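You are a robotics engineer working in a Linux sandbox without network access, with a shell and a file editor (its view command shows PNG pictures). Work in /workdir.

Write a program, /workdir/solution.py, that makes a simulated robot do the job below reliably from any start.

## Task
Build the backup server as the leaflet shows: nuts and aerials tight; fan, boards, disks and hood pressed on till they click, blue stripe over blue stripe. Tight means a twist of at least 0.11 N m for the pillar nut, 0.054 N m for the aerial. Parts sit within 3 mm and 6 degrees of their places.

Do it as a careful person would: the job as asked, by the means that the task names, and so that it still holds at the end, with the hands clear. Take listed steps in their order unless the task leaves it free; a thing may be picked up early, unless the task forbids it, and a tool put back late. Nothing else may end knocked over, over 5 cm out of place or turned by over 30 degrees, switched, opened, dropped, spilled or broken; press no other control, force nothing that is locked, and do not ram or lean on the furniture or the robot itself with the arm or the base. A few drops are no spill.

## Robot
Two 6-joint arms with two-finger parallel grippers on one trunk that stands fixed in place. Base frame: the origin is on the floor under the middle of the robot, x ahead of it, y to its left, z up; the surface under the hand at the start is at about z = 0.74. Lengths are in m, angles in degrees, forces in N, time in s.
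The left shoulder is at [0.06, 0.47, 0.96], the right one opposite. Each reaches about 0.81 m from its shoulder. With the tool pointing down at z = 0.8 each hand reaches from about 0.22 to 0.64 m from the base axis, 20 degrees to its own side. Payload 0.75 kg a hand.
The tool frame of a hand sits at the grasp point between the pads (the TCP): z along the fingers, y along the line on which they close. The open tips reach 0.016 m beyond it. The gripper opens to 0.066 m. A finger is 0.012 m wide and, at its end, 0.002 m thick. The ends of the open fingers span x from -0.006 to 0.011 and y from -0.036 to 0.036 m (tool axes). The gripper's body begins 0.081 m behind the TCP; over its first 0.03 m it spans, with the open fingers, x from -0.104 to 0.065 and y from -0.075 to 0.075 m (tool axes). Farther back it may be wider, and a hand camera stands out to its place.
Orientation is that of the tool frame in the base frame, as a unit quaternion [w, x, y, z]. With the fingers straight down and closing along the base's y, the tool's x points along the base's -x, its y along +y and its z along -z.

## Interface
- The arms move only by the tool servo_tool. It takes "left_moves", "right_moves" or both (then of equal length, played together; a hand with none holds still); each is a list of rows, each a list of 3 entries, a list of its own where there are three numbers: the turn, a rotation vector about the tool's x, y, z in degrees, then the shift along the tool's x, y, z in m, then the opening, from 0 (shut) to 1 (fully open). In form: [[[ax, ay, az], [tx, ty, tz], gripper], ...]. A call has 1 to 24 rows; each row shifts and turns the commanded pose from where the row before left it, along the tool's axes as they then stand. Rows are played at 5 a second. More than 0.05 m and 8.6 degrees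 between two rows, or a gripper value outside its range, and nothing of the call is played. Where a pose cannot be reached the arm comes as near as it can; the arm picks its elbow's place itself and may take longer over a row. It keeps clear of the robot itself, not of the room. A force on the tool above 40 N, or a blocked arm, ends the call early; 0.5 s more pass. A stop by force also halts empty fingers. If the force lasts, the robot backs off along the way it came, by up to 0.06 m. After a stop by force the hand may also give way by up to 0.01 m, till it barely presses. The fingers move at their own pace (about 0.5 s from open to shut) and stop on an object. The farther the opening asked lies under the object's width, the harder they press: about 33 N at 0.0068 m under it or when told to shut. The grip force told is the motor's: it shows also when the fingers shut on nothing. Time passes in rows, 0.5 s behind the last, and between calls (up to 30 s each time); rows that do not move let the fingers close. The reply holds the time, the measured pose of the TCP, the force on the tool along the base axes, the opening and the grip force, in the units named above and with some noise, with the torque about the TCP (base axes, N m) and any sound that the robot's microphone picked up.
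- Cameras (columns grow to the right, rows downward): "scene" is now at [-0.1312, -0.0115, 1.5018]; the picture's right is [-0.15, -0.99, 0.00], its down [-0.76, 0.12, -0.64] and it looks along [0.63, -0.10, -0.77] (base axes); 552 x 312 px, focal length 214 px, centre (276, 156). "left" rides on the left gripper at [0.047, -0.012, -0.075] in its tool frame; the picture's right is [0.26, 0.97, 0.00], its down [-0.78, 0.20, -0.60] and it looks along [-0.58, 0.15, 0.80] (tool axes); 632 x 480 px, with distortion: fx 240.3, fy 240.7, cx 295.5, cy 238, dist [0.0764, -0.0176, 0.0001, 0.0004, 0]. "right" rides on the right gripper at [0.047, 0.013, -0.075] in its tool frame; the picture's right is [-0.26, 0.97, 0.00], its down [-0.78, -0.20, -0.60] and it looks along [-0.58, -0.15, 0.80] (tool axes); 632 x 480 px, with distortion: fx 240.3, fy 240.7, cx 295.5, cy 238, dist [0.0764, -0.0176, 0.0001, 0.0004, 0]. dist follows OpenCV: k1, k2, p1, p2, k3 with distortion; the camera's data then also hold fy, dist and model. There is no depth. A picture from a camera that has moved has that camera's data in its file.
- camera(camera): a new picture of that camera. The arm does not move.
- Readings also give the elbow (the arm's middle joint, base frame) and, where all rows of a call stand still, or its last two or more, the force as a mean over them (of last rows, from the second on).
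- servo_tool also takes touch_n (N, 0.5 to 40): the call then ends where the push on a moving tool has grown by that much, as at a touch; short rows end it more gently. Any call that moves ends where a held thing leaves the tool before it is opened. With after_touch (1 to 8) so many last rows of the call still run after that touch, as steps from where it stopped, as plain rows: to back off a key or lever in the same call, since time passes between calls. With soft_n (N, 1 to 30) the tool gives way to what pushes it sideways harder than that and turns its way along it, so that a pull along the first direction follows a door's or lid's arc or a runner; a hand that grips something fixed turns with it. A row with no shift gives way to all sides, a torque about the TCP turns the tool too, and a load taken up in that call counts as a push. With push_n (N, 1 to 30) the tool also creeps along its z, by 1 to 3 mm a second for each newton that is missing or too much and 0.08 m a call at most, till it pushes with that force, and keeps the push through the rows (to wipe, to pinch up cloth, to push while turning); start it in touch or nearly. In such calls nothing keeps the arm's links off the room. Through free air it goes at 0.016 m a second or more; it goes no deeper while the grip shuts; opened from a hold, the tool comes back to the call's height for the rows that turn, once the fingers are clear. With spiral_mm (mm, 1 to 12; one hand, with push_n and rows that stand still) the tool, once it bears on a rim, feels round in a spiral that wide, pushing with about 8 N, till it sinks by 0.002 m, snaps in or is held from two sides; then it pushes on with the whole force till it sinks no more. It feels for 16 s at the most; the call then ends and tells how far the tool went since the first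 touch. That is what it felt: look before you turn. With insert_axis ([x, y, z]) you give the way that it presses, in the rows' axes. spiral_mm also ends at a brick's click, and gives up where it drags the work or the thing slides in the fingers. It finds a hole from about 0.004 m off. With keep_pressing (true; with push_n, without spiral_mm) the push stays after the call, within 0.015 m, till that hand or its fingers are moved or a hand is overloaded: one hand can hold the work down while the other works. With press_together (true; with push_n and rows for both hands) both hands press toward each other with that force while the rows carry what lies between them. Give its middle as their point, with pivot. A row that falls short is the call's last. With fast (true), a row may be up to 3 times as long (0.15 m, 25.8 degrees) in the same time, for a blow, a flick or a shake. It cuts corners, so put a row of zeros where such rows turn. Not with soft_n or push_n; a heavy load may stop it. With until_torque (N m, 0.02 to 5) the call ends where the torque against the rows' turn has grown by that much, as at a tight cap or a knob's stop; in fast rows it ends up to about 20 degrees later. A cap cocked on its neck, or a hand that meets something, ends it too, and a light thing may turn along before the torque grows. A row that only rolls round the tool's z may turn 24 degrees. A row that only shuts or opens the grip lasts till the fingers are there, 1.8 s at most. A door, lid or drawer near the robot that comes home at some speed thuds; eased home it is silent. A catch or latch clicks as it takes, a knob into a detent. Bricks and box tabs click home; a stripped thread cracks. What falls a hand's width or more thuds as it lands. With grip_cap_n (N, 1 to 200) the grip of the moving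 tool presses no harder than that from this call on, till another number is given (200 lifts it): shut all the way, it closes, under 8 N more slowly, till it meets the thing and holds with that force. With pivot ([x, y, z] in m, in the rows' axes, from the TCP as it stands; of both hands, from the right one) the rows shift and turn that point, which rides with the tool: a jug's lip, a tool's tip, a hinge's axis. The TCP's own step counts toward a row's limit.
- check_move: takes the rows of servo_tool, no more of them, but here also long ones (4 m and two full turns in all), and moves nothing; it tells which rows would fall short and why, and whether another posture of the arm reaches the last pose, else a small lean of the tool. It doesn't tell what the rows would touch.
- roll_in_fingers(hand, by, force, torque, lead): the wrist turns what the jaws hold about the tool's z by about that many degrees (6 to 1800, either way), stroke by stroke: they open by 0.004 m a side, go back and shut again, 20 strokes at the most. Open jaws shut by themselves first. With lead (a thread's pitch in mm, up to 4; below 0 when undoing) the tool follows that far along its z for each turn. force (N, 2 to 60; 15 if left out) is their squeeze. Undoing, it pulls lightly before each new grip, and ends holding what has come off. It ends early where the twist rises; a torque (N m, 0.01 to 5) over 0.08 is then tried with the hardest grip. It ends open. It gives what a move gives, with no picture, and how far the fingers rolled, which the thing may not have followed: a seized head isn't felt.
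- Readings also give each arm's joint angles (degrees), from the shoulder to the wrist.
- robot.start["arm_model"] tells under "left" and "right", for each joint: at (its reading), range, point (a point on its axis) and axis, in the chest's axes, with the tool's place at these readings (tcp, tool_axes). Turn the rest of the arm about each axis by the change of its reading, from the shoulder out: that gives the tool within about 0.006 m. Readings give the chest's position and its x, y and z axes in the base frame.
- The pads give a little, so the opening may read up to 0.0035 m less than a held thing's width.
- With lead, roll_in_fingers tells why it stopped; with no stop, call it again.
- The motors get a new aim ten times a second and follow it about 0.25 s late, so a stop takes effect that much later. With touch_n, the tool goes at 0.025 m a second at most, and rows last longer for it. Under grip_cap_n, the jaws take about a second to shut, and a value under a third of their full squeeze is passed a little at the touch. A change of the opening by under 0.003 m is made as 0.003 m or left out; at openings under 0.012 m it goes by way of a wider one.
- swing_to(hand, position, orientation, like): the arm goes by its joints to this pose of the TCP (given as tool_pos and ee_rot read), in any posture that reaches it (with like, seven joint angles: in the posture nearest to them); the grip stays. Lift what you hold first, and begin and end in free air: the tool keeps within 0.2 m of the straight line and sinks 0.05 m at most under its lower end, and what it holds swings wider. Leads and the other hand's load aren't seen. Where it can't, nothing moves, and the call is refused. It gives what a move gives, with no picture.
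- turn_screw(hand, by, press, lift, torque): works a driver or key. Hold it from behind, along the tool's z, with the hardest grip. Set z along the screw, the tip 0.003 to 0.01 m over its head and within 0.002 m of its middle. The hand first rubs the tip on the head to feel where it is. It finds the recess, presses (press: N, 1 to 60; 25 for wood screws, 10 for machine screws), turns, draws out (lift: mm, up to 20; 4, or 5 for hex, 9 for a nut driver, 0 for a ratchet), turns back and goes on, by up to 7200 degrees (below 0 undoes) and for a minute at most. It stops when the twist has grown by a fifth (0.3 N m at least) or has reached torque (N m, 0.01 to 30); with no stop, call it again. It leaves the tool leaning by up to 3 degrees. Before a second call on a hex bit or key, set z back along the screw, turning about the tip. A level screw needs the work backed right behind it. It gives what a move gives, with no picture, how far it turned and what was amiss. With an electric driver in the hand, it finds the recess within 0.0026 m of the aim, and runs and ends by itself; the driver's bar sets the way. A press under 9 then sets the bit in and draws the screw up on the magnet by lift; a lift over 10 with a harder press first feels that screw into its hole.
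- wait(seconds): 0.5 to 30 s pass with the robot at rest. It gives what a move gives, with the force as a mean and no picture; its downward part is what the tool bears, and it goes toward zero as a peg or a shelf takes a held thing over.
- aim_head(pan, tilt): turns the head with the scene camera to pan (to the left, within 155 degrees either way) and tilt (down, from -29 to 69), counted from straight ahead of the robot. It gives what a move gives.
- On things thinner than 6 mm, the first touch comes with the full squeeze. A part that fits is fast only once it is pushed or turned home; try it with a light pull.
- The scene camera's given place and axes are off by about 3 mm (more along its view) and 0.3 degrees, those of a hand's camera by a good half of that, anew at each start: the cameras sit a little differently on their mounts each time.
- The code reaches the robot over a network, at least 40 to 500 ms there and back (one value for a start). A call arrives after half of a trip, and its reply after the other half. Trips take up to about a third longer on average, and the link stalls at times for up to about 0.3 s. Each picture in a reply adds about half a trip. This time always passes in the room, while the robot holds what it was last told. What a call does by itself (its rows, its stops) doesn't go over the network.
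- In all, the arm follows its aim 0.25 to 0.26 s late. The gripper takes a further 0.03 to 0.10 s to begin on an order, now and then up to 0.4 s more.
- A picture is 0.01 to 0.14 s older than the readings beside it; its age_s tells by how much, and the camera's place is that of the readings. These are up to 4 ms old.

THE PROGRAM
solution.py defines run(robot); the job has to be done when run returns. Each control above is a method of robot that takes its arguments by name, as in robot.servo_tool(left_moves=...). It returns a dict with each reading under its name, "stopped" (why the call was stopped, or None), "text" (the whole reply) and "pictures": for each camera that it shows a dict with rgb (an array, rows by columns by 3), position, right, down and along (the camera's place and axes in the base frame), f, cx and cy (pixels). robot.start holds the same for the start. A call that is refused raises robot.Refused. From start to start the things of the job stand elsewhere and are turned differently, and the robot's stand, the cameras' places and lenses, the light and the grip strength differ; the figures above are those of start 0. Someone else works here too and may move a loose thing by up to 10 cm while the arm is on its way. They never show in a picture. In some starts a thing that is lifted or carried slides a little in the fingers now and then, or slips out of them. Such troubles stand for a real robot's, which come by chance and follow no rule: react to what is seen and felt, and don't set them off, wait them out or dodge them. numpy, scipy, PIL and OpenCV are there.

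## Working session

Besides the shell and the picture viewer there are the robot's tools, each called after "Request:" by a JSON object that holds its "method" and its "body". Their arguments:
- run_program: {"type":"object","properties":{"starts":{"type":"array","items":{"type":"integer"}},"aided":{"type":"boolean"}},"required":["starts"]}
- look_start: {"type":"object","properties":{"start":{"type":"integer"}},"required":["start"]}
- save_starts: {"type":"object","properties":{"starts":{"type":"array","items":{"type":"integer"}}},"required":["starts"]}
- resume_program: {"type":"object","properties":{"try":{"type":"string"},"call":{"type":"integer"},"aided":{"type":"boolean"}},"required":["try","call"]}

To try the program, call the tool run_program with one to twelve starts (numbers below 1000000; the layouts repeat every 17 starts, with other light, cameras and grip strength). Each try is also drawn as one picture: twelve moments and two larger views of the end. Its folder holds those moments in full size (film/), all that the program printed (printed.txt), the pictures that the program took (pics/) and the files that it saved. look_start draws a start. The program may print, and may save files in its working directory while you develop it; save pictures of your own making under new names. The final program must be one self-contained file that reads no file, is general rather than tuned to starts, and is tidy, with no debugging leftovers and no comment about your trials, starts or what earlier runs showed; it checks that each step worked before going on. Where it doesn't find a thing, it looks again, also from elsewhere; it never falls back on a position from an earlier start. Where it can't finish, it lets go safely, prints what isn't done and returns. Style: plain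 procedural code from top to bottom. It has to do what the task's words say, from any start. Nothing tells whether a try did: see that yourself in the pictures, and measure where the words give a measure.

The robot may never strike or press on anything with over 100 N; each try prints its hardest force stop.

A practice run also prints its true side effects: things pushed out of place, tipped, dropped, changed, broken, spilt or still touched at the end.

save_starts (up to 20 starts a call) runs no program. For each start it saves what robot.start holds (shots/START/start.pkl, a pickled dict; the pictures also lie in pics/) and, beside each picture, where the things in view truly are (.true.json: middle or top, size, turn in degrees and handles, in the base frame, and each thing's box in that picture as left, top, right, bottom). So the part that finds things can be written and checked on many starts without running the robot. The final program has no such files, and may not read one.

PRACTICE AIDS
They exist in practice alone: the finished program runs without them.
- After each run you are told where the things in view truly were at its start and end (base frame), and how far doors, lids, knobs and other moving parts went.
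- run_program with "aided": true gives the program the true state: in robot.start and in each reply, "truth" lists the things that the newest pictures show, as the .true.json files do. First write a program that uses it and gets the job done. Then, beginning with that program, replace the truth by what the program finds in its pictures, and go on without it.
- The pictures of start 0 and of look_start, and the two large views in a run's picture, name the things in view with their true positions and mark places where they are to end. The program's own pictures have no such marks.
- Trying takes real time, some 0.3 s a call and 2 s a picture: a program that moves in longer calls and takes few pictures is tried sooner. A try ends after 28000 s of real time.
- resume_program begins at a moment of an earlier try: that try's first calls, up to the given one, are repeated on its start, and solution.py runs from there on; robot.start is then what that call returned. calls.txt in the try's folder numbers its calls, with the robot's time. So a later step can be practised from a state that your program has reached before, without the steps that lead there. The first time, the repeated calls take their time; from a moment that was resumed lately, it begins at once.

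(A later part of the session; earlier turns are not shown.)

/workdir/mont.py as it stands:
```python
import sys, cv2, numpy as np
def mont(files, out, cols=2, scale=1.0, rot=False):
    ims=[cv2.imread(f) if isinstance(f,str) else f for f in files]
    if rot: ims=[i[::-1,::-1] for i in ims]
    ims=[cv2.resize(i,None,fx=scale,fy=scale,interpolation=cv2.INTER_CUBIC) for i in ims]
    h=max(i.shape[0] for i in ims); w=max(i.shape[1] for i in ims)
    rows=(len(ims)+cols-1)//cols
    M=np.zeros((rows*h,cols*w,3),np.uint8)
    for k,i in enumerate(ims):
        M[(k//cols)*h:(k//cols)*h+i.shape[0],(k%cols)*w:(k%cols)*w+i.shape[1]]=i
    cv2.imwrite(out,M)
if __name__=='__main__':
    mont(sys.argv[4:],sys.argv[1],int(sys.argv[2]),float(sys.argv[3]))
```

View /workdir/v/a.png

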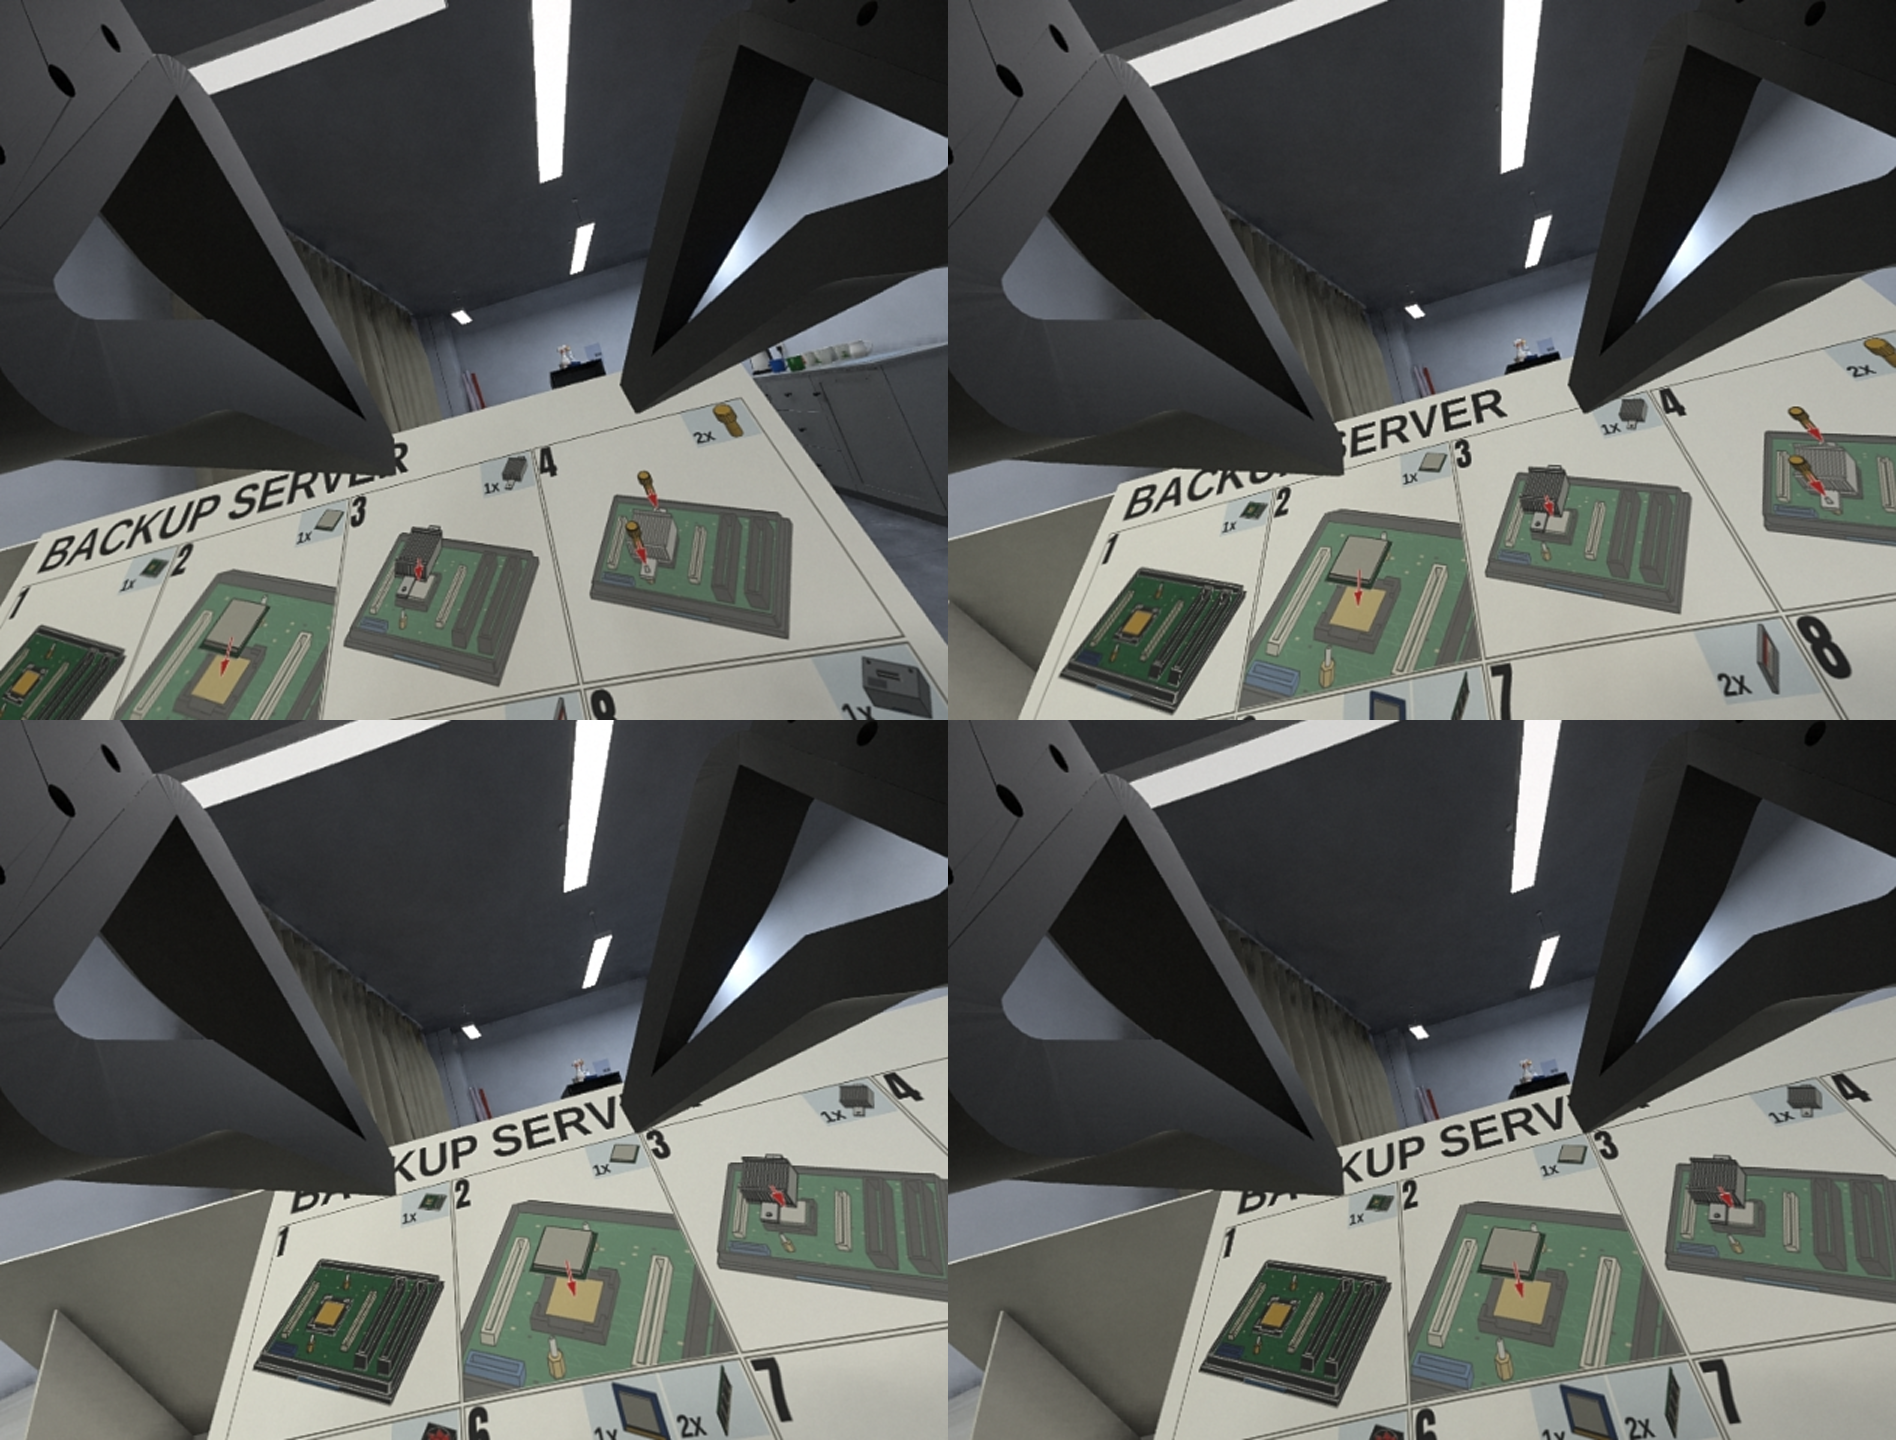

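View /workdir/v/b.png

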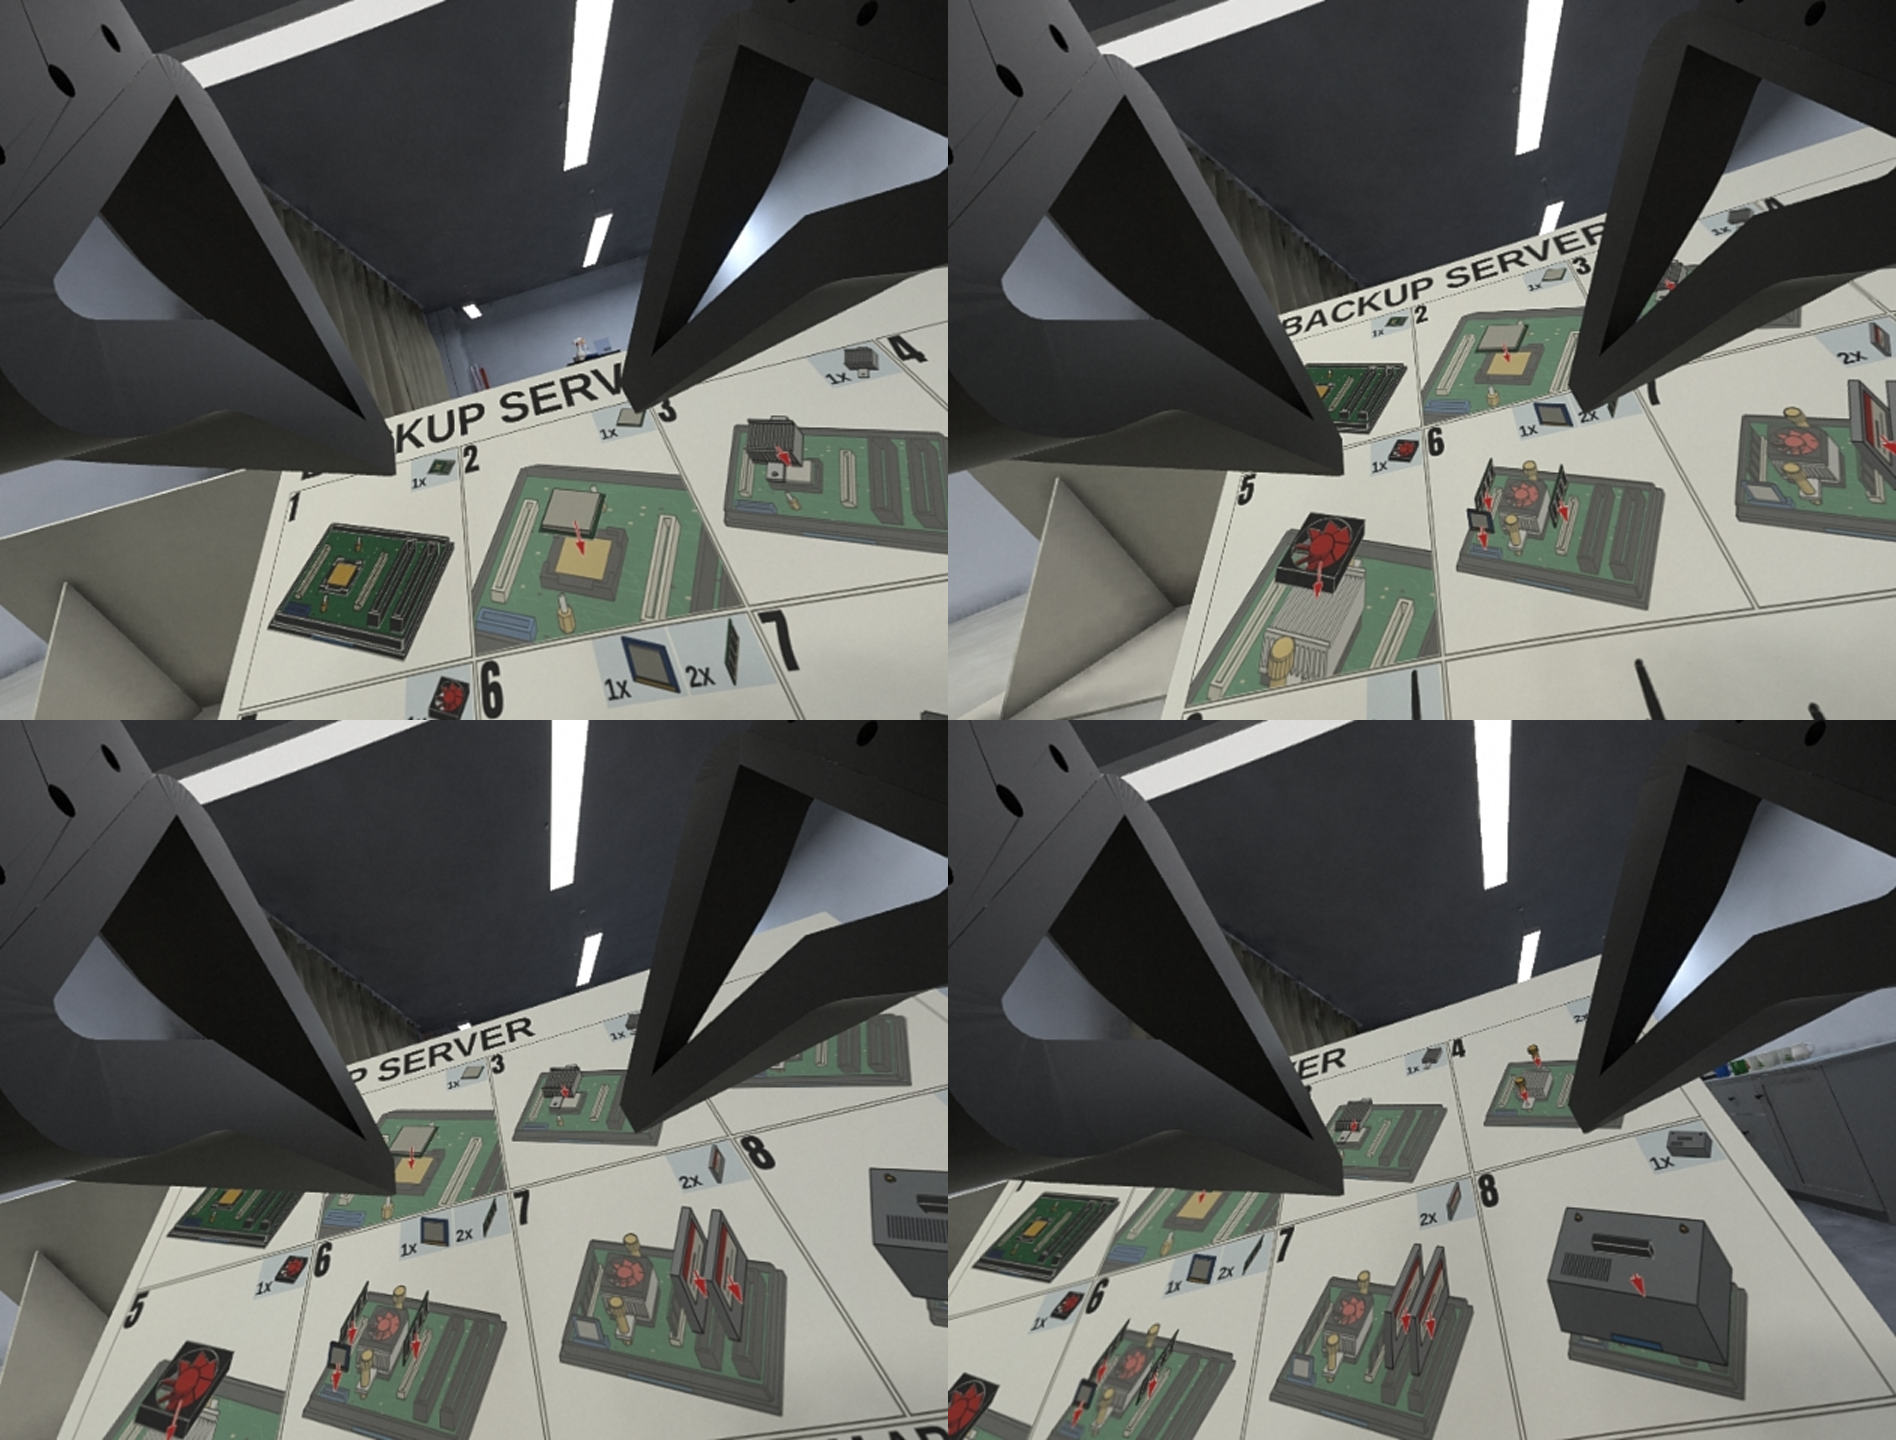

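```bash
cd /workdir; cat > base_explore.py <<'E'
import numpy as np, cv2, pickle, time, os
from scipy.spatial.transform import Rotation as Rot
np.set_printoptions(precision=4, suppress=True, linewidth=200)
SHOULDER = {'left': np.array([0.06, 0.47, 0.96]), 'right': np.array([0.06, -0.47, 0.96])}
UPPER, ELBOW0, FORE, HAND = np.hypot(0.0595, 0.3), np.arctan2(0.0595, 0.3), 0.3, 0.1998
def rz(a): c, s = np.cos(a), np.sin(a); return np.array([[c, -s, 0], [s, c, 0], [0, 0, 1.]])
def ry(a): c, s = np.cos(a), np.sin(a); return np.array([[c, 0, s], [0, 1., 0], [-s, 0, c]])
def rx(a): c, s = np.cos(a), np.sin(a); return np.array([[1., 0, 0], [0, c, -s], [0, s, c]])
def mk(R=np.eye(3), p=(0, 0, 0)):
    T = np.eye(4); T[:3, :3] = R; T[:3, 3] = p; return T
inv = np.linalg.inv
def fk(h, q):
    a1, a2 = q[1] + ELBOW0, q[1] + q[2]
    w = rz(q[0]) @ [UPPER*np.sin(a1) + FORE*np.sin(a2), 0, UPPER*np.cos(a1) + FORE*np.cos(a2)]
    R = rz(q[0]) @ ry(a2) @ rz(q[3]) @ ry(q[4]) @ rz(q[5])
    return mk(R, SHOULDER[h] + w + HAND*R[:, 2])
def ik(h, T):
    w = T[:3, 3] - HAND*T[:3, 2] - SHOULDER[h]
    d = np.linalg.norm(w)
    bend = np.arccos(np.clip((d*d - UPPER**2 - FORE**2)/(2*UPPER*FORE), -1, 1))
    a1 = np.arctan2(np.hypot(w[0], w[1]), w[2]) - np.arctan2(FORE*np.sin(bend), UPPER + FORE*np.cos(bend))
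    q0 = np.arctan2(w[1], w[0])
    M = (rz(q0) @ ry(a1 + bend)).T @ T[:3, :3]
    return np.array([q0, a1 - ELBOW0, bend + ELBOW0, np.arctan2(M[1, 2], M[0, 2]), np.arccos(np.clip(M[2, 2], -1, 1)), np.arctan2(M[2, 1], -M[2, 0])])
def reading(r, h):
    q = r[h+'_ee_rot']
    return mk(Rot.from_quat([q[1], q[2], q[3], q[0]]).as_matrix(), r[h+'_tool_pos'])
DOWN = np.diag([-1., 1, -1])
def ori(yaw=0, pitch=0, roll=0):
    return Rot.from_euler('ZYX', [yaw, -pitch, roll], degrees=True).as_matrix() @ DOWN
def row(A, B, g):
    D = inv(A) @ B
    return [np.degrees(Rot.from_matrix(D[:3, :3]).as_rotvec()).tolist(), D[:3, 3].tolist(), g]
def interp(A, B, step=0.04, ang=8):
    rv = Rot.from_matrix(A[:3, :3].T @ B[:3, :3]).as_rotvec()
    n = max(1, int(np.ceil(max(np.linalg.norm(B[:3, 3]-A[:3, 3])/step, np.degrees(np.linalg.norm(rv))/ang))))
    return [mk(A[:3, :3] @ Rot.from_rotvec(rv*k/n).as_matrix(), A[:3, 3] + (B[:3, 3]-A[:3, 3])*k/n) for k in range(1, n+1)]
class S: pass
def init(robot):
    S.robot = robot; S.r = robot.start; S.log = []; S.mlog = []
    S.cmd = {h: reading(S.r, h) for h in SHOULDER}; S.g = {h: 1.0 for h in SHOULDER}
def play(h, poses, g=None, **kw):
    if g is not None: S.g[h] = g
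    rows = []
    for P in poses:
        rows.append(row(S.cmd[h], P, S.g[h])); S.cmd[h] = P
    for k in range(0, len(rows), 24):
        S.r = S.robot.servo_tool(**{h+'_moves': rows[k:k+24]}, **kw)
    S.mlog.append((h, S.cmd[h], S.r))
    return S.r
def go(h, p, R, g=None, quiet=False, **kw):
    T = mk(R, p)
    w = np.linalg.norm(T[:3, 3] - HAND*T[:3, 2] - SHOULDER[h])
    if w > 0.598:
        print('skip', p, round(w, 3)); return False
    play(h, interp(S.cmd[h], T), g, **kw)
    M = reading(S.r, h)
    if not quiet: print('go', h, np.round(p,4), 'w %.3f' % w, 'err', np.round((M[:3,3]-p)*1000, 1), 'dq', np.round(np.degrees(ik(h, M)-ik(h, T)), 2), S.r['stopped'] or '', [v for k,v in S.r.items() if 'reach' in k] or '')
    return True
def shot(h):
    c = S.robot.camera(camera=h)
    S.log.append((h, S.r, c, S.cmd.get(h)))
def look(h, target, dist, yaw, pitch, back=0.03, g=None):
    R = ori(yaw, pitch)
    p = np.array(target) - R @ [back, 0, dist]
    if go(h, p, R, g): shot(h)
def save():
    pickle.dump(S.log, open('log.pkl', 'wb')); pickle.dump(S.mlog, open('mlog.pkl', 'wb'))
E
cat base_explore.py > solution.py; cat >> solution.py <<'E'
def run(robot):
    init(robot)
    go('left', [0.30, 0.40, 1.05], ori())
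    h='right'
    go(h, [0.36,-0.05,0.97], ori()); shot(h)
    c=[0.513,-0.009,0.755]
    for t,d,yaw,pitch in [(c,0.13,0,10),(c,0.13,45,12),([0.513,0.03,0.755],0.07,45,20),([0.513,0.03,0.755],0.05,10,22),([0.49,0.06,0.755],0.05,45,25),
                      ([0.50,-0.04,0.755],0.05,45,15),([0.50,-0.04,0.755],0.06,0,15),([0.53,-0.04,0.755],0.07,80,20),([0.50,0.02,0.755],0.07,90,20),([0.47,0.0,0.755],0.08,30,35)]:
        look(h,t,d,yaw,pitch,0.02)
    go(h, [0.40,-0.05,0.95], ori())
    for t,d,yaw,pitch in [([0.461,-0.218,0.83],0.12,0,0),([0.461,-0.218,0.83],0.12,90,0),([0.40,-0.17,0.83],0.05,0,0),([0.461,-0.218,0.83],0.12,-80,20)]:
        look(h,t,d,yaw,pitch,0.02)
    go(h, [0.33,-0.15,0.95], ori())
    for t,d,yaw,pitch in [([0.312,-0.184,0.76],0.14,0,0),([0.312,-0.25,0.79],0.09,0,25),([0.313,-0.11,0.764],0.04,0,0),([0.313,-0.12,0.764],0.05,0,35),([0.313,-0.097,0.764],0.05,90,20),
            ([0.382,-0.076,0.747],0.04,0,0),([0.331,-0.012,0.746],0.04,0,0),([0.331,-0.012,0.746],0.05,50,35),([0.309,0.056,0.76],0.05,0,0),([0.309,0.056,0.76],0.05,90,10),([0.309,0.056,0.76],0.06,45,35)]:
        look(h,t,d,yaw,pitch,0.02)
    go(h, [0.30,-0.3,1.0], ori())
    h='left'
    for t,d,yaw,pitch in [([0.41,0.178,0.77],0.18,-90,0),([0.36,0.175,0.77],0.07,-90,15),([0.47,0.19,0.79],0.10,-90,25),([0.47,0.19,0.79],0.08,0,0),([0.36,0.175,0.77],0.07,0,0),([0.30,0.17,0.77],0.05,0,25),([0.309,0.056,0.76],0.06,-45,10)]:
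        look(h,t,d,yaw,pitch,0.02)
    go(h, [0.30, 0.40, 1.05], ori())
    shot('scene')
    save()
E
```

```text
(no output)
```

Request:
{"method": "run_program", "body": {"starts": [0], "aided": true}}

```text
start 0: the program ran to its end; ended at 79 s after 62 calls; force stops 0; side effects: none; picture: runs/005_start0/film.png
truly, at the start (base frame, m): server case middle [0.513, -0.009, 0.757], turned -96.0 degrees; processor middle [0.313, -0.097, 0.764], turned -91.0 degrees; heat sink middle [0.309, 0.056, 0.753], turned -94.0 degrees; pillar nut middle [0.382, -0.076, 0.747], turned 24.0 degrees; pillar nut middle [0.234, -0.302, 0.747], turned -164.0 degrees; cooling fan middle [0.331, -0.012, 0.746], turned -92.0 degrees; memory module middle [0.359, 0.196, 0.769], turned -85.0 degrees; memory module middle [0.363, 0.153, 0.769], turned -85.0 degrees; wireless card middle [0.298, 0.17, 0.77], turned -85.0 degrees; hard disk middle [0.476, 0.206, 0.789], turned -85.0 degrees; hard disk middle [0.479, 0.162, 0.789], turned -85.0 degrees; server hood middle [0.461, -0.218, 0.792], turned -2.0 degrees; aerial middle [0.312, -0.234, 0.796], turned -91.0 degrees; aerial middle [0.311, -0.279, 0.796], turned -91.0 degrees; slotted holder middle [0.41, 0.178, 0.754], turned -85.0 degrees; peg holder middle [0.312, -0.184, 0.751], turned -91.0 degrees
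truly, at the end (base frame, m): server case middle [0.513, -0.009, 0.757], turned -96.0 degrees; processor middle [0.313, -0.097, 0.764], turned -91.0 degrees; heat sink middle [0.309, 0.056, 0.753], turned -94.0 degrees; pillar nut middle [0.382, -0.076, 0.747], turned 24.0 degrees; pillar nut middle [0.234, -0.302, 0.747], turned -164.0 degrees; cooling fan middle [0.331, -0.012, 0.746], turned -92.0 degrees; memory module middle [0.359, 0.196, 0.769], turned -85.0 degrees; memory module middle [0.363, 0.153, 0.769], turned -85.0 degrees; wireless card middle [0.298, 0.17, 0.77], turned -85.0 degrees; hard disk middle [0.476, 0.206, 0.789], turned -85.0 degrees; hard disk middle [0.479, 0.162, 0.789], turned -85.0 degrees; server hood middle [0.461, -0.218, 0.792], turned -2.0 degrees; aerial middle [0.312, -0.234, 0.796], turned -91.0 degrees; aerial middle [0.311, -0.279, 0.796], turned -91.0 degrees; peg holder middle [0.312, -0.184, 0.751], turned -91.0 degrees; webcam middle [0.375, 0.375, 0.749], turned -6.0 degrees
truly, parts that move: brown pizza box left front ear turns from 90 (shut) to 0 (open) degrees: -0 at the start, -0 to -0 on the way, -0 at the end
 1.23 -0.5   0.5   0.32  0.24]  
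go right [ 0.461 -0.198  0.95 ] w 0.520 err [ 2.6 -0.2 -7.5] dq [-0.44  1.48 -0.98  0.62  0.55 -0.06]  
go right [ 0.42 -0.17  0.88] w 0.484 err [2.5 0.3 3.1] dq [-0.42  0.03 -0.69  0.64  0.48 -1.  ]  
go right [ 0.4571 -0.1961  0.9496] w 0.544 err [-2.5  1.1  0.1] dq [ 0.05 -0.14  0.13  0.63  0.19 -0.54]  
go right [ 0.33 -0.15  0.95] w 0.460 err [ 3.1  0.3 -2.7] dq [-0.39  0.75 -0.56  0.2   0.12  0.13]  
go right [ 0.332 -0.184  0.9  ] w 0.419 err [ 0.5  3.4 -2.4] dq [ 0.12  0.86 -0.76  0.37  0.22  0.06]  
go right [ 0.2921 -0.25    0.88  ] w 0.284 err [2.1 1.6 0.5] dq [-0.45  0.33 -0.67  0.95  0.06 -0.66]  
go right [ 0.333 -0.11   0.804] w 0.454 err [-1.8  1.1  3.7] dq [ 0.36 -0.6   0.25 -0.26  0.06  0.16]  
go right [ 0.3007 -0.12    0.8164] w 0.373 err [ 2.3  1.1 -2. ] dq [-0.37  0.56 -0.67  0.58 -0.06 -0.87]  
go right [ 0.313  -0.0953  0.8178] w 0.400 err [-3.3  0.5  2.3] dq [ 0.39 -0.49  0.27 -0.24  0.19  0.55]  
go right [ 0.402 -0.076  0.787] w 0.522 err [-4.1  1.4  3. ] dq [ 0.28 -0.57  0.47  0.46  0.15 -0.5 ]  
go right [ 0.351 -0.012  0.786] w 0.543 err [-1.4  0.2  1.4] dq [ 0.06 -0.17  0.04  0.21  0.25 -0.25]  
go right [ 0.3231 -0.0214  0.7984] w 0.408 err [ 3.1 -2.  -6.5] dq [-0.31  1.02 -0.8   2.14  0.84 -1.74]  
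go right [0.329 0.056 0.81 ] w 0.593 err [-1.5  0.   1.4] dq [ 0.22  0.01 -0.29 -0.26  0.53 -0.67]  
go right [0.309  0.067  0.8127] w 0.563 err [ -0.2  -2.5 -13. ] dq [ 0.03  1.63 -0.76 -0.42  0.5   0.66]  
go right [0.2962 0.0432 0.8206] w 0.460 err [ 2.5 -2.7 -9.2] dq [-0.33  1.11 -0.4   0.53  0.31 -0.79]  
go right [ 0.3 -0.3  1. ] w 0.379 err [-1.6  0.7 -2.8] dq [ 0.15  0.41  0.14  0.22  0.15 -0.13]  
go left [0.41  0.158 0.95 ] w 0.506 err [-1.2  2.9  0.7] dq [ 0.36 -0.49  0.65 -0.46 -0.02 -0.19]  
go left [0.36   0.1738 0.8428] w 0.394 err [ 0.6 -2.  -2.6] dq [-0.22  0.98 -1.15  0.54  1.03 -0.48]  
go left [0.47   0.2141 0.8891] w 0.458 err [-4.2 -0.9  1.2] dq [-0.23 -0.53  0.64 -0.18  0.11 -0.47]  
go left [0.49 0.19 0.87] w 0.525 err [-1.   1.5  0.6] dq [ 0.23 -0.26  0.35 -0.4   0.08  0.47]  
go left [0.38  0.175 0.84 ] w 0.442 err [-0.7 -1.7 -4.6] dq [-0.2   0.98 -0.65 -0.06  0.4   0.17]  
go left [0.297  0.17   0.8238] w 0.340 err [ 2.  -0.9 -3. ] dq [ 0.31  0.76 -0.57 -0.34 -0.08  0.53]  
go left [0.3156 0.0494 0.8226] w 0.462 err [-2.7  1.5  2.5] dq [-0.31 -0.81  0.95  0.44 -0.4  -0.39]  
go left [0.3  0.4  1.05] w 0.383 err [-1.4  0.7 -5.5] dq [ 0.59  0.19  0.9  -0.66 -0.44  0.74]
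```

```bash
cd /workdir; cat runs/005_start0/printed.txt; ls runs/005_start0/pics/*.png | xargs -n1 basename | tr '\n' ' '
```

```text
go left [0.3  0.4  1.05] w 0.383 err [ 1.8 -2.2  0.9] dq [-0.04  0.28 -0.41 -0.41 -0.12 -0.37]  
go right [ 0.36 -0.05  0.97] w 0.557 err [-2.3 -1.   2.5] dq [ 0.11 -0.14 -0.24  0.08  0.86  0.11]  
skip [ 0.5101 -0.009   0.8865] 0.633
skip [ 0.5077 -0.0143  0.8863] 0.61
skip [0.5094 0.0264 0.8276] 0.604
skip [0.5128 0.03   0.8089] 0.618
go right [0.4879 0.0579 0.8088] w 0.596 err [-2.9  1.   2.5] dq [ 0.18  0.74 -2.21  0.34  2.33  0.23]  
go right [ 0.5045 -0.0355  0.8085] w 0.571 err [ -1.9   1.3 -11.5] dq [ 0.06  1.69 -1.24  0.51  0.52  0.32]  
go right [ 0.5038 -0.04    0.8181] w 0.584 err [-0.2 -0.6  0.4] dq [-0.22  0.11 -0.4   0.69  0.52 -0.83]  
go right [ 0.5291 -0.0451  0.8276] w 0.583 err [-3.3  2.9  0.4] dq [ 0.32  0.2  -0.5   0.19  0.66  0.75]  
skip [0.5    0.0149 0.8276] 0.608
go right [ 0.4444 -0.0148  0.832 ] w 0.491 err [ -1.6   0.5 -10.4] dq [ 0.03  1.28 -0.65  1.18  0.29 -0.91]  
go right [ 0.4  -0.05  0.95] w 0.573 err [-3.3  2.2  1. ] dq [ 0.39 -0.03 -0.14  0.09  0.24 -0.42]  
go right [ 0.481 -0.218  0.95 ] w 0.526 err [-0.6  2.5 -7.9] dq [ 0.09  1.23 -0.5   0.5   0.32  0.24]  
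go right [ 0.461 -0.198  0.95 ] w 0.520 err [ 2.6 -0.2 -7.5] dq [-0.44  1.48 -0.98  0.62  0.55 -0.06]  
go right [ 0.42 -0.17  0.88] w 0.484 err [2.5 0.3 3.1] dq [-0.42  0.03 -0.69  0.64  0.48 -1.  ]  
go right [ 0.4571 -0.1961  0.9496] w 0.544 err [-2.5  1.1  0.1] dq [ 0.05 -0.14  0.13  0.63  0.19 -0.54]  
go right [ 0.33 -0.15  0.95] w 0.460 err [ 3.1  0.3 -2.7] dq [-0.39  0.75 -0.56  0.2   0.12  0.13]  
go right [ 0.332 -0.184  0.9  ] w 0.419 err [ 0.5  3.4 -2.4] dq [ 0.12  0.86 -0.76  0.37  0.22  0.06]  
go right [ 0.2921 -0.25    0.88  ] w 0.284 err [2.1 1.6 0.5] dq [-0.45  0.33 -0.67  0.95  0.06 -0.66]  
go right [ 0.333 -0.11   0.804] w 0.454 err [-1.8  1.1  3.7] dq [ 0.36 -0.6   0.25 -0.26  0.06  0.16]  
go right [ 0.3007 -0.12    0.8164] w 0.373 err [ 2.3  1.1 -2. ] dq [-0.37  0.56 -0.67  0.58 -0.06 -0.87]  
go right [ 0.313  -0.0953  0.8178] w 0.400 err [-3.3  0.5  2.3] dq [ 0.39 -0.49  0.27 -0.24  0.19  0.55]  
go right [ 0.402 -0.076  0.787] w 0.522 err [-4.1  1.4  3. ] dq [ 0.28 -0.57  0.47  0.46  0.15 -0.5 ]  
go right [ 0.351 -0.012  0.786] w 0.543 err [-1.4  0.2  1.4] dq [ 0.06 -0.17  0.04  0.21  0.25 -0.25]  
go right [ 0.3231 -0.0214  0.7984] w 0.408 err [ 3.1 -2.  -6.5] dq [-0.31  1.02 -0.8   2.14  0.84 -1.74]  
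go right [0.329 0.056 0.81 ] w 0.593 err [-1.5  0.   1.4] dq [ 0.22  0.01 -0.29 -0.26  0.53 -0.67]  
go right [0.309  0.067  0.8127] w 0.563 err [ -0.2  -2.5 -13. ] dq [ 0.03  1.63 -0.76 -0.42  0.5   0.66]  
go right [0.2962 0.0432 0.8206] w 0.460 err [ 2.5 -2.7 -9.2] dq [-0.33  1.11 -0.4   0.53  0.31 -0.79]  
go right [ 0.3 -0.3  1. ] w 0.379 err [-1.6  0.7 -2.8] dq [ 0.15  0.41  0.14  0.22  0.15 -0.13]  
go left [0.41  0.158 0.95 ] w 0.506 err [-1.2  2.9  0.7] dq [ 0.36 -0.49  0.65 -0.46 -0.02 -0.19]  
go left [0.36   0.1738 0.8428] w 0.394 err [ 0.6 -2.  -2.6] dq [-0.22  0.98 -1.15  0.54  1.03 -0.48]  
go left [0.47   0.2141 0.8891] w 0.458 err [-4.2 -0.9  1.2] dq [-0.23 -0.53  0.64 -0.18  0.11 -0.47]  
go left [0.49 0.19 0.87] w 0.525 err [-1.   1.5  0.6] dq [ 0.23 -0.26  0.35 -0.4   0.08  0.47]  
go left [0.38  0.175 0.84 ] w 0.442 err [-0.7 -1.7 -4.6] dq [-0.2   0.98 -0.65 -0.06  0.4   0.17]  
go left [0.297  0.17   0.8238] w 0.340 err [ 2.  -0.9 -3. ] dq [ 0.31  0.76 -0.57 -0.34 -0.08  0.53]  
go left [0.3156 0.0494 0.8226] w 0.462 err [-2.7  1.5  2.5] dq [-0.31 -0.81  0.95  0.44 -0.4  -0.39]  
go left [0.3  0.4  1.05] w 0.383 err [-1.4  0.7 -5.5] dq [ 0.59  0.19  0.9  -0.66 -0.44  0.74]  
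000_left.png 000_right.png 000_scene.png 003_right.png 006_right.png 008_right.png 010_right.png 013_right.png 015_right.png 019_right.png 021_right.png 024_right.png 026_right.png 030_right.png 032_right.png 034_right.png 037_right.png 039_right.png 042_right.png 044_right.png 046_right.png 049_right.png 051_right.png 054_right.png 058_left.png 060_left.png 062_left.png 065_left.png 067_left.png 069_left.png 072_left.png 074_scene.png 
```

```bash
cd /workdir; cat >> mont.py <<'E'
def crops(run, items, out, cols=2, scale=2.0):
    ims=[]
    for it in items:
        n,box=(it,None) if isinstance(it,str) else it
        im=cv2.imread(f'runs/{run}/pics/{n}.png')
        if box: im=im[box[1]:box[3],box[0]:box[2]]
        ims.append(im)
    mont(ims,out,cols,scale)
E
python3 -c "
from mont import *
b=(60,0,540,300)
crops('005_start0',[(f'{n:03d}_right',b) for n in (6,8,10,13,15,3)],'v/a.png',2,2.0)
"
```

```text
(no output)
```

View /workdir/v/a.png

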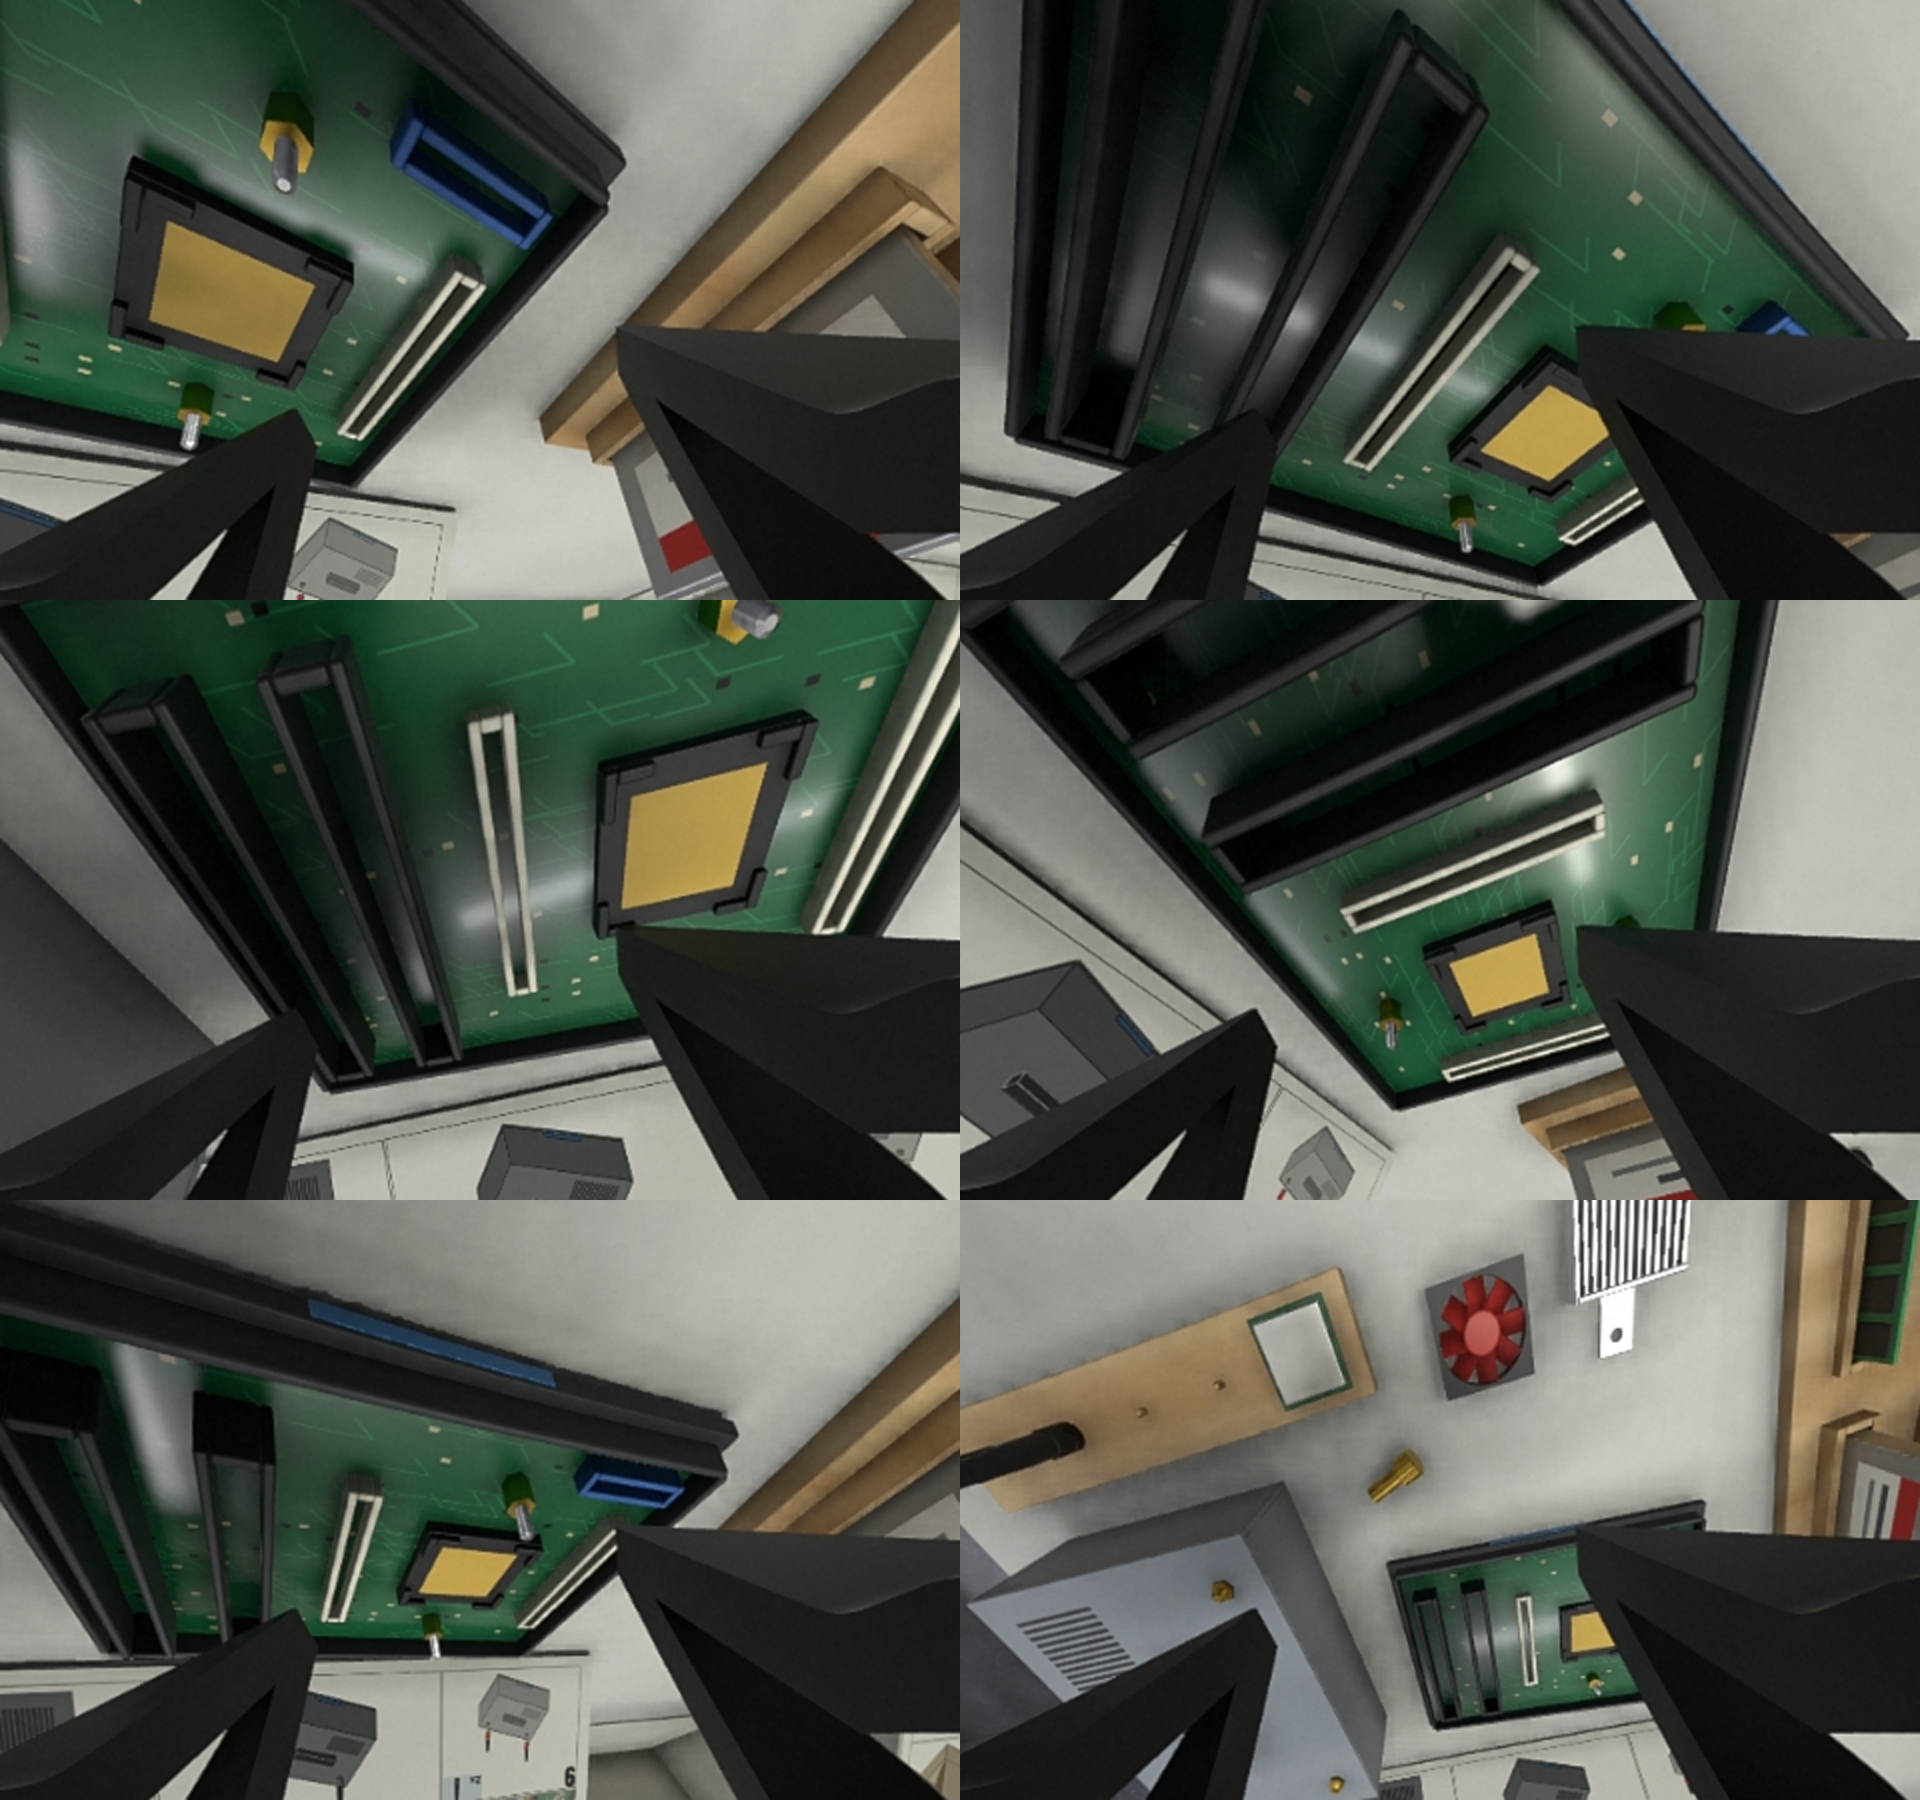

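```bash
cd /workdir; python3 -c "
from mont import *
b=(60,0,540,300)
crops('005_start0',[(f'{n:03d}_right',b) for n in (19,21,24,26,30,32,34,37,39)],'v/a.png',3,1.35)
b=(130,0,460,220)
crops('005_start0',[(f'{n:03d}_right',b) for n in (42,44,46,49,51,54)],'v/b.png',3,2)
b=(60,0,540,300)
crops('005_start0',[(f'{n:03d}_left',b) for n in (58,60,62,65,67,69)],'v/c.png',3,1.35)
"
```

```text
(no output)
```

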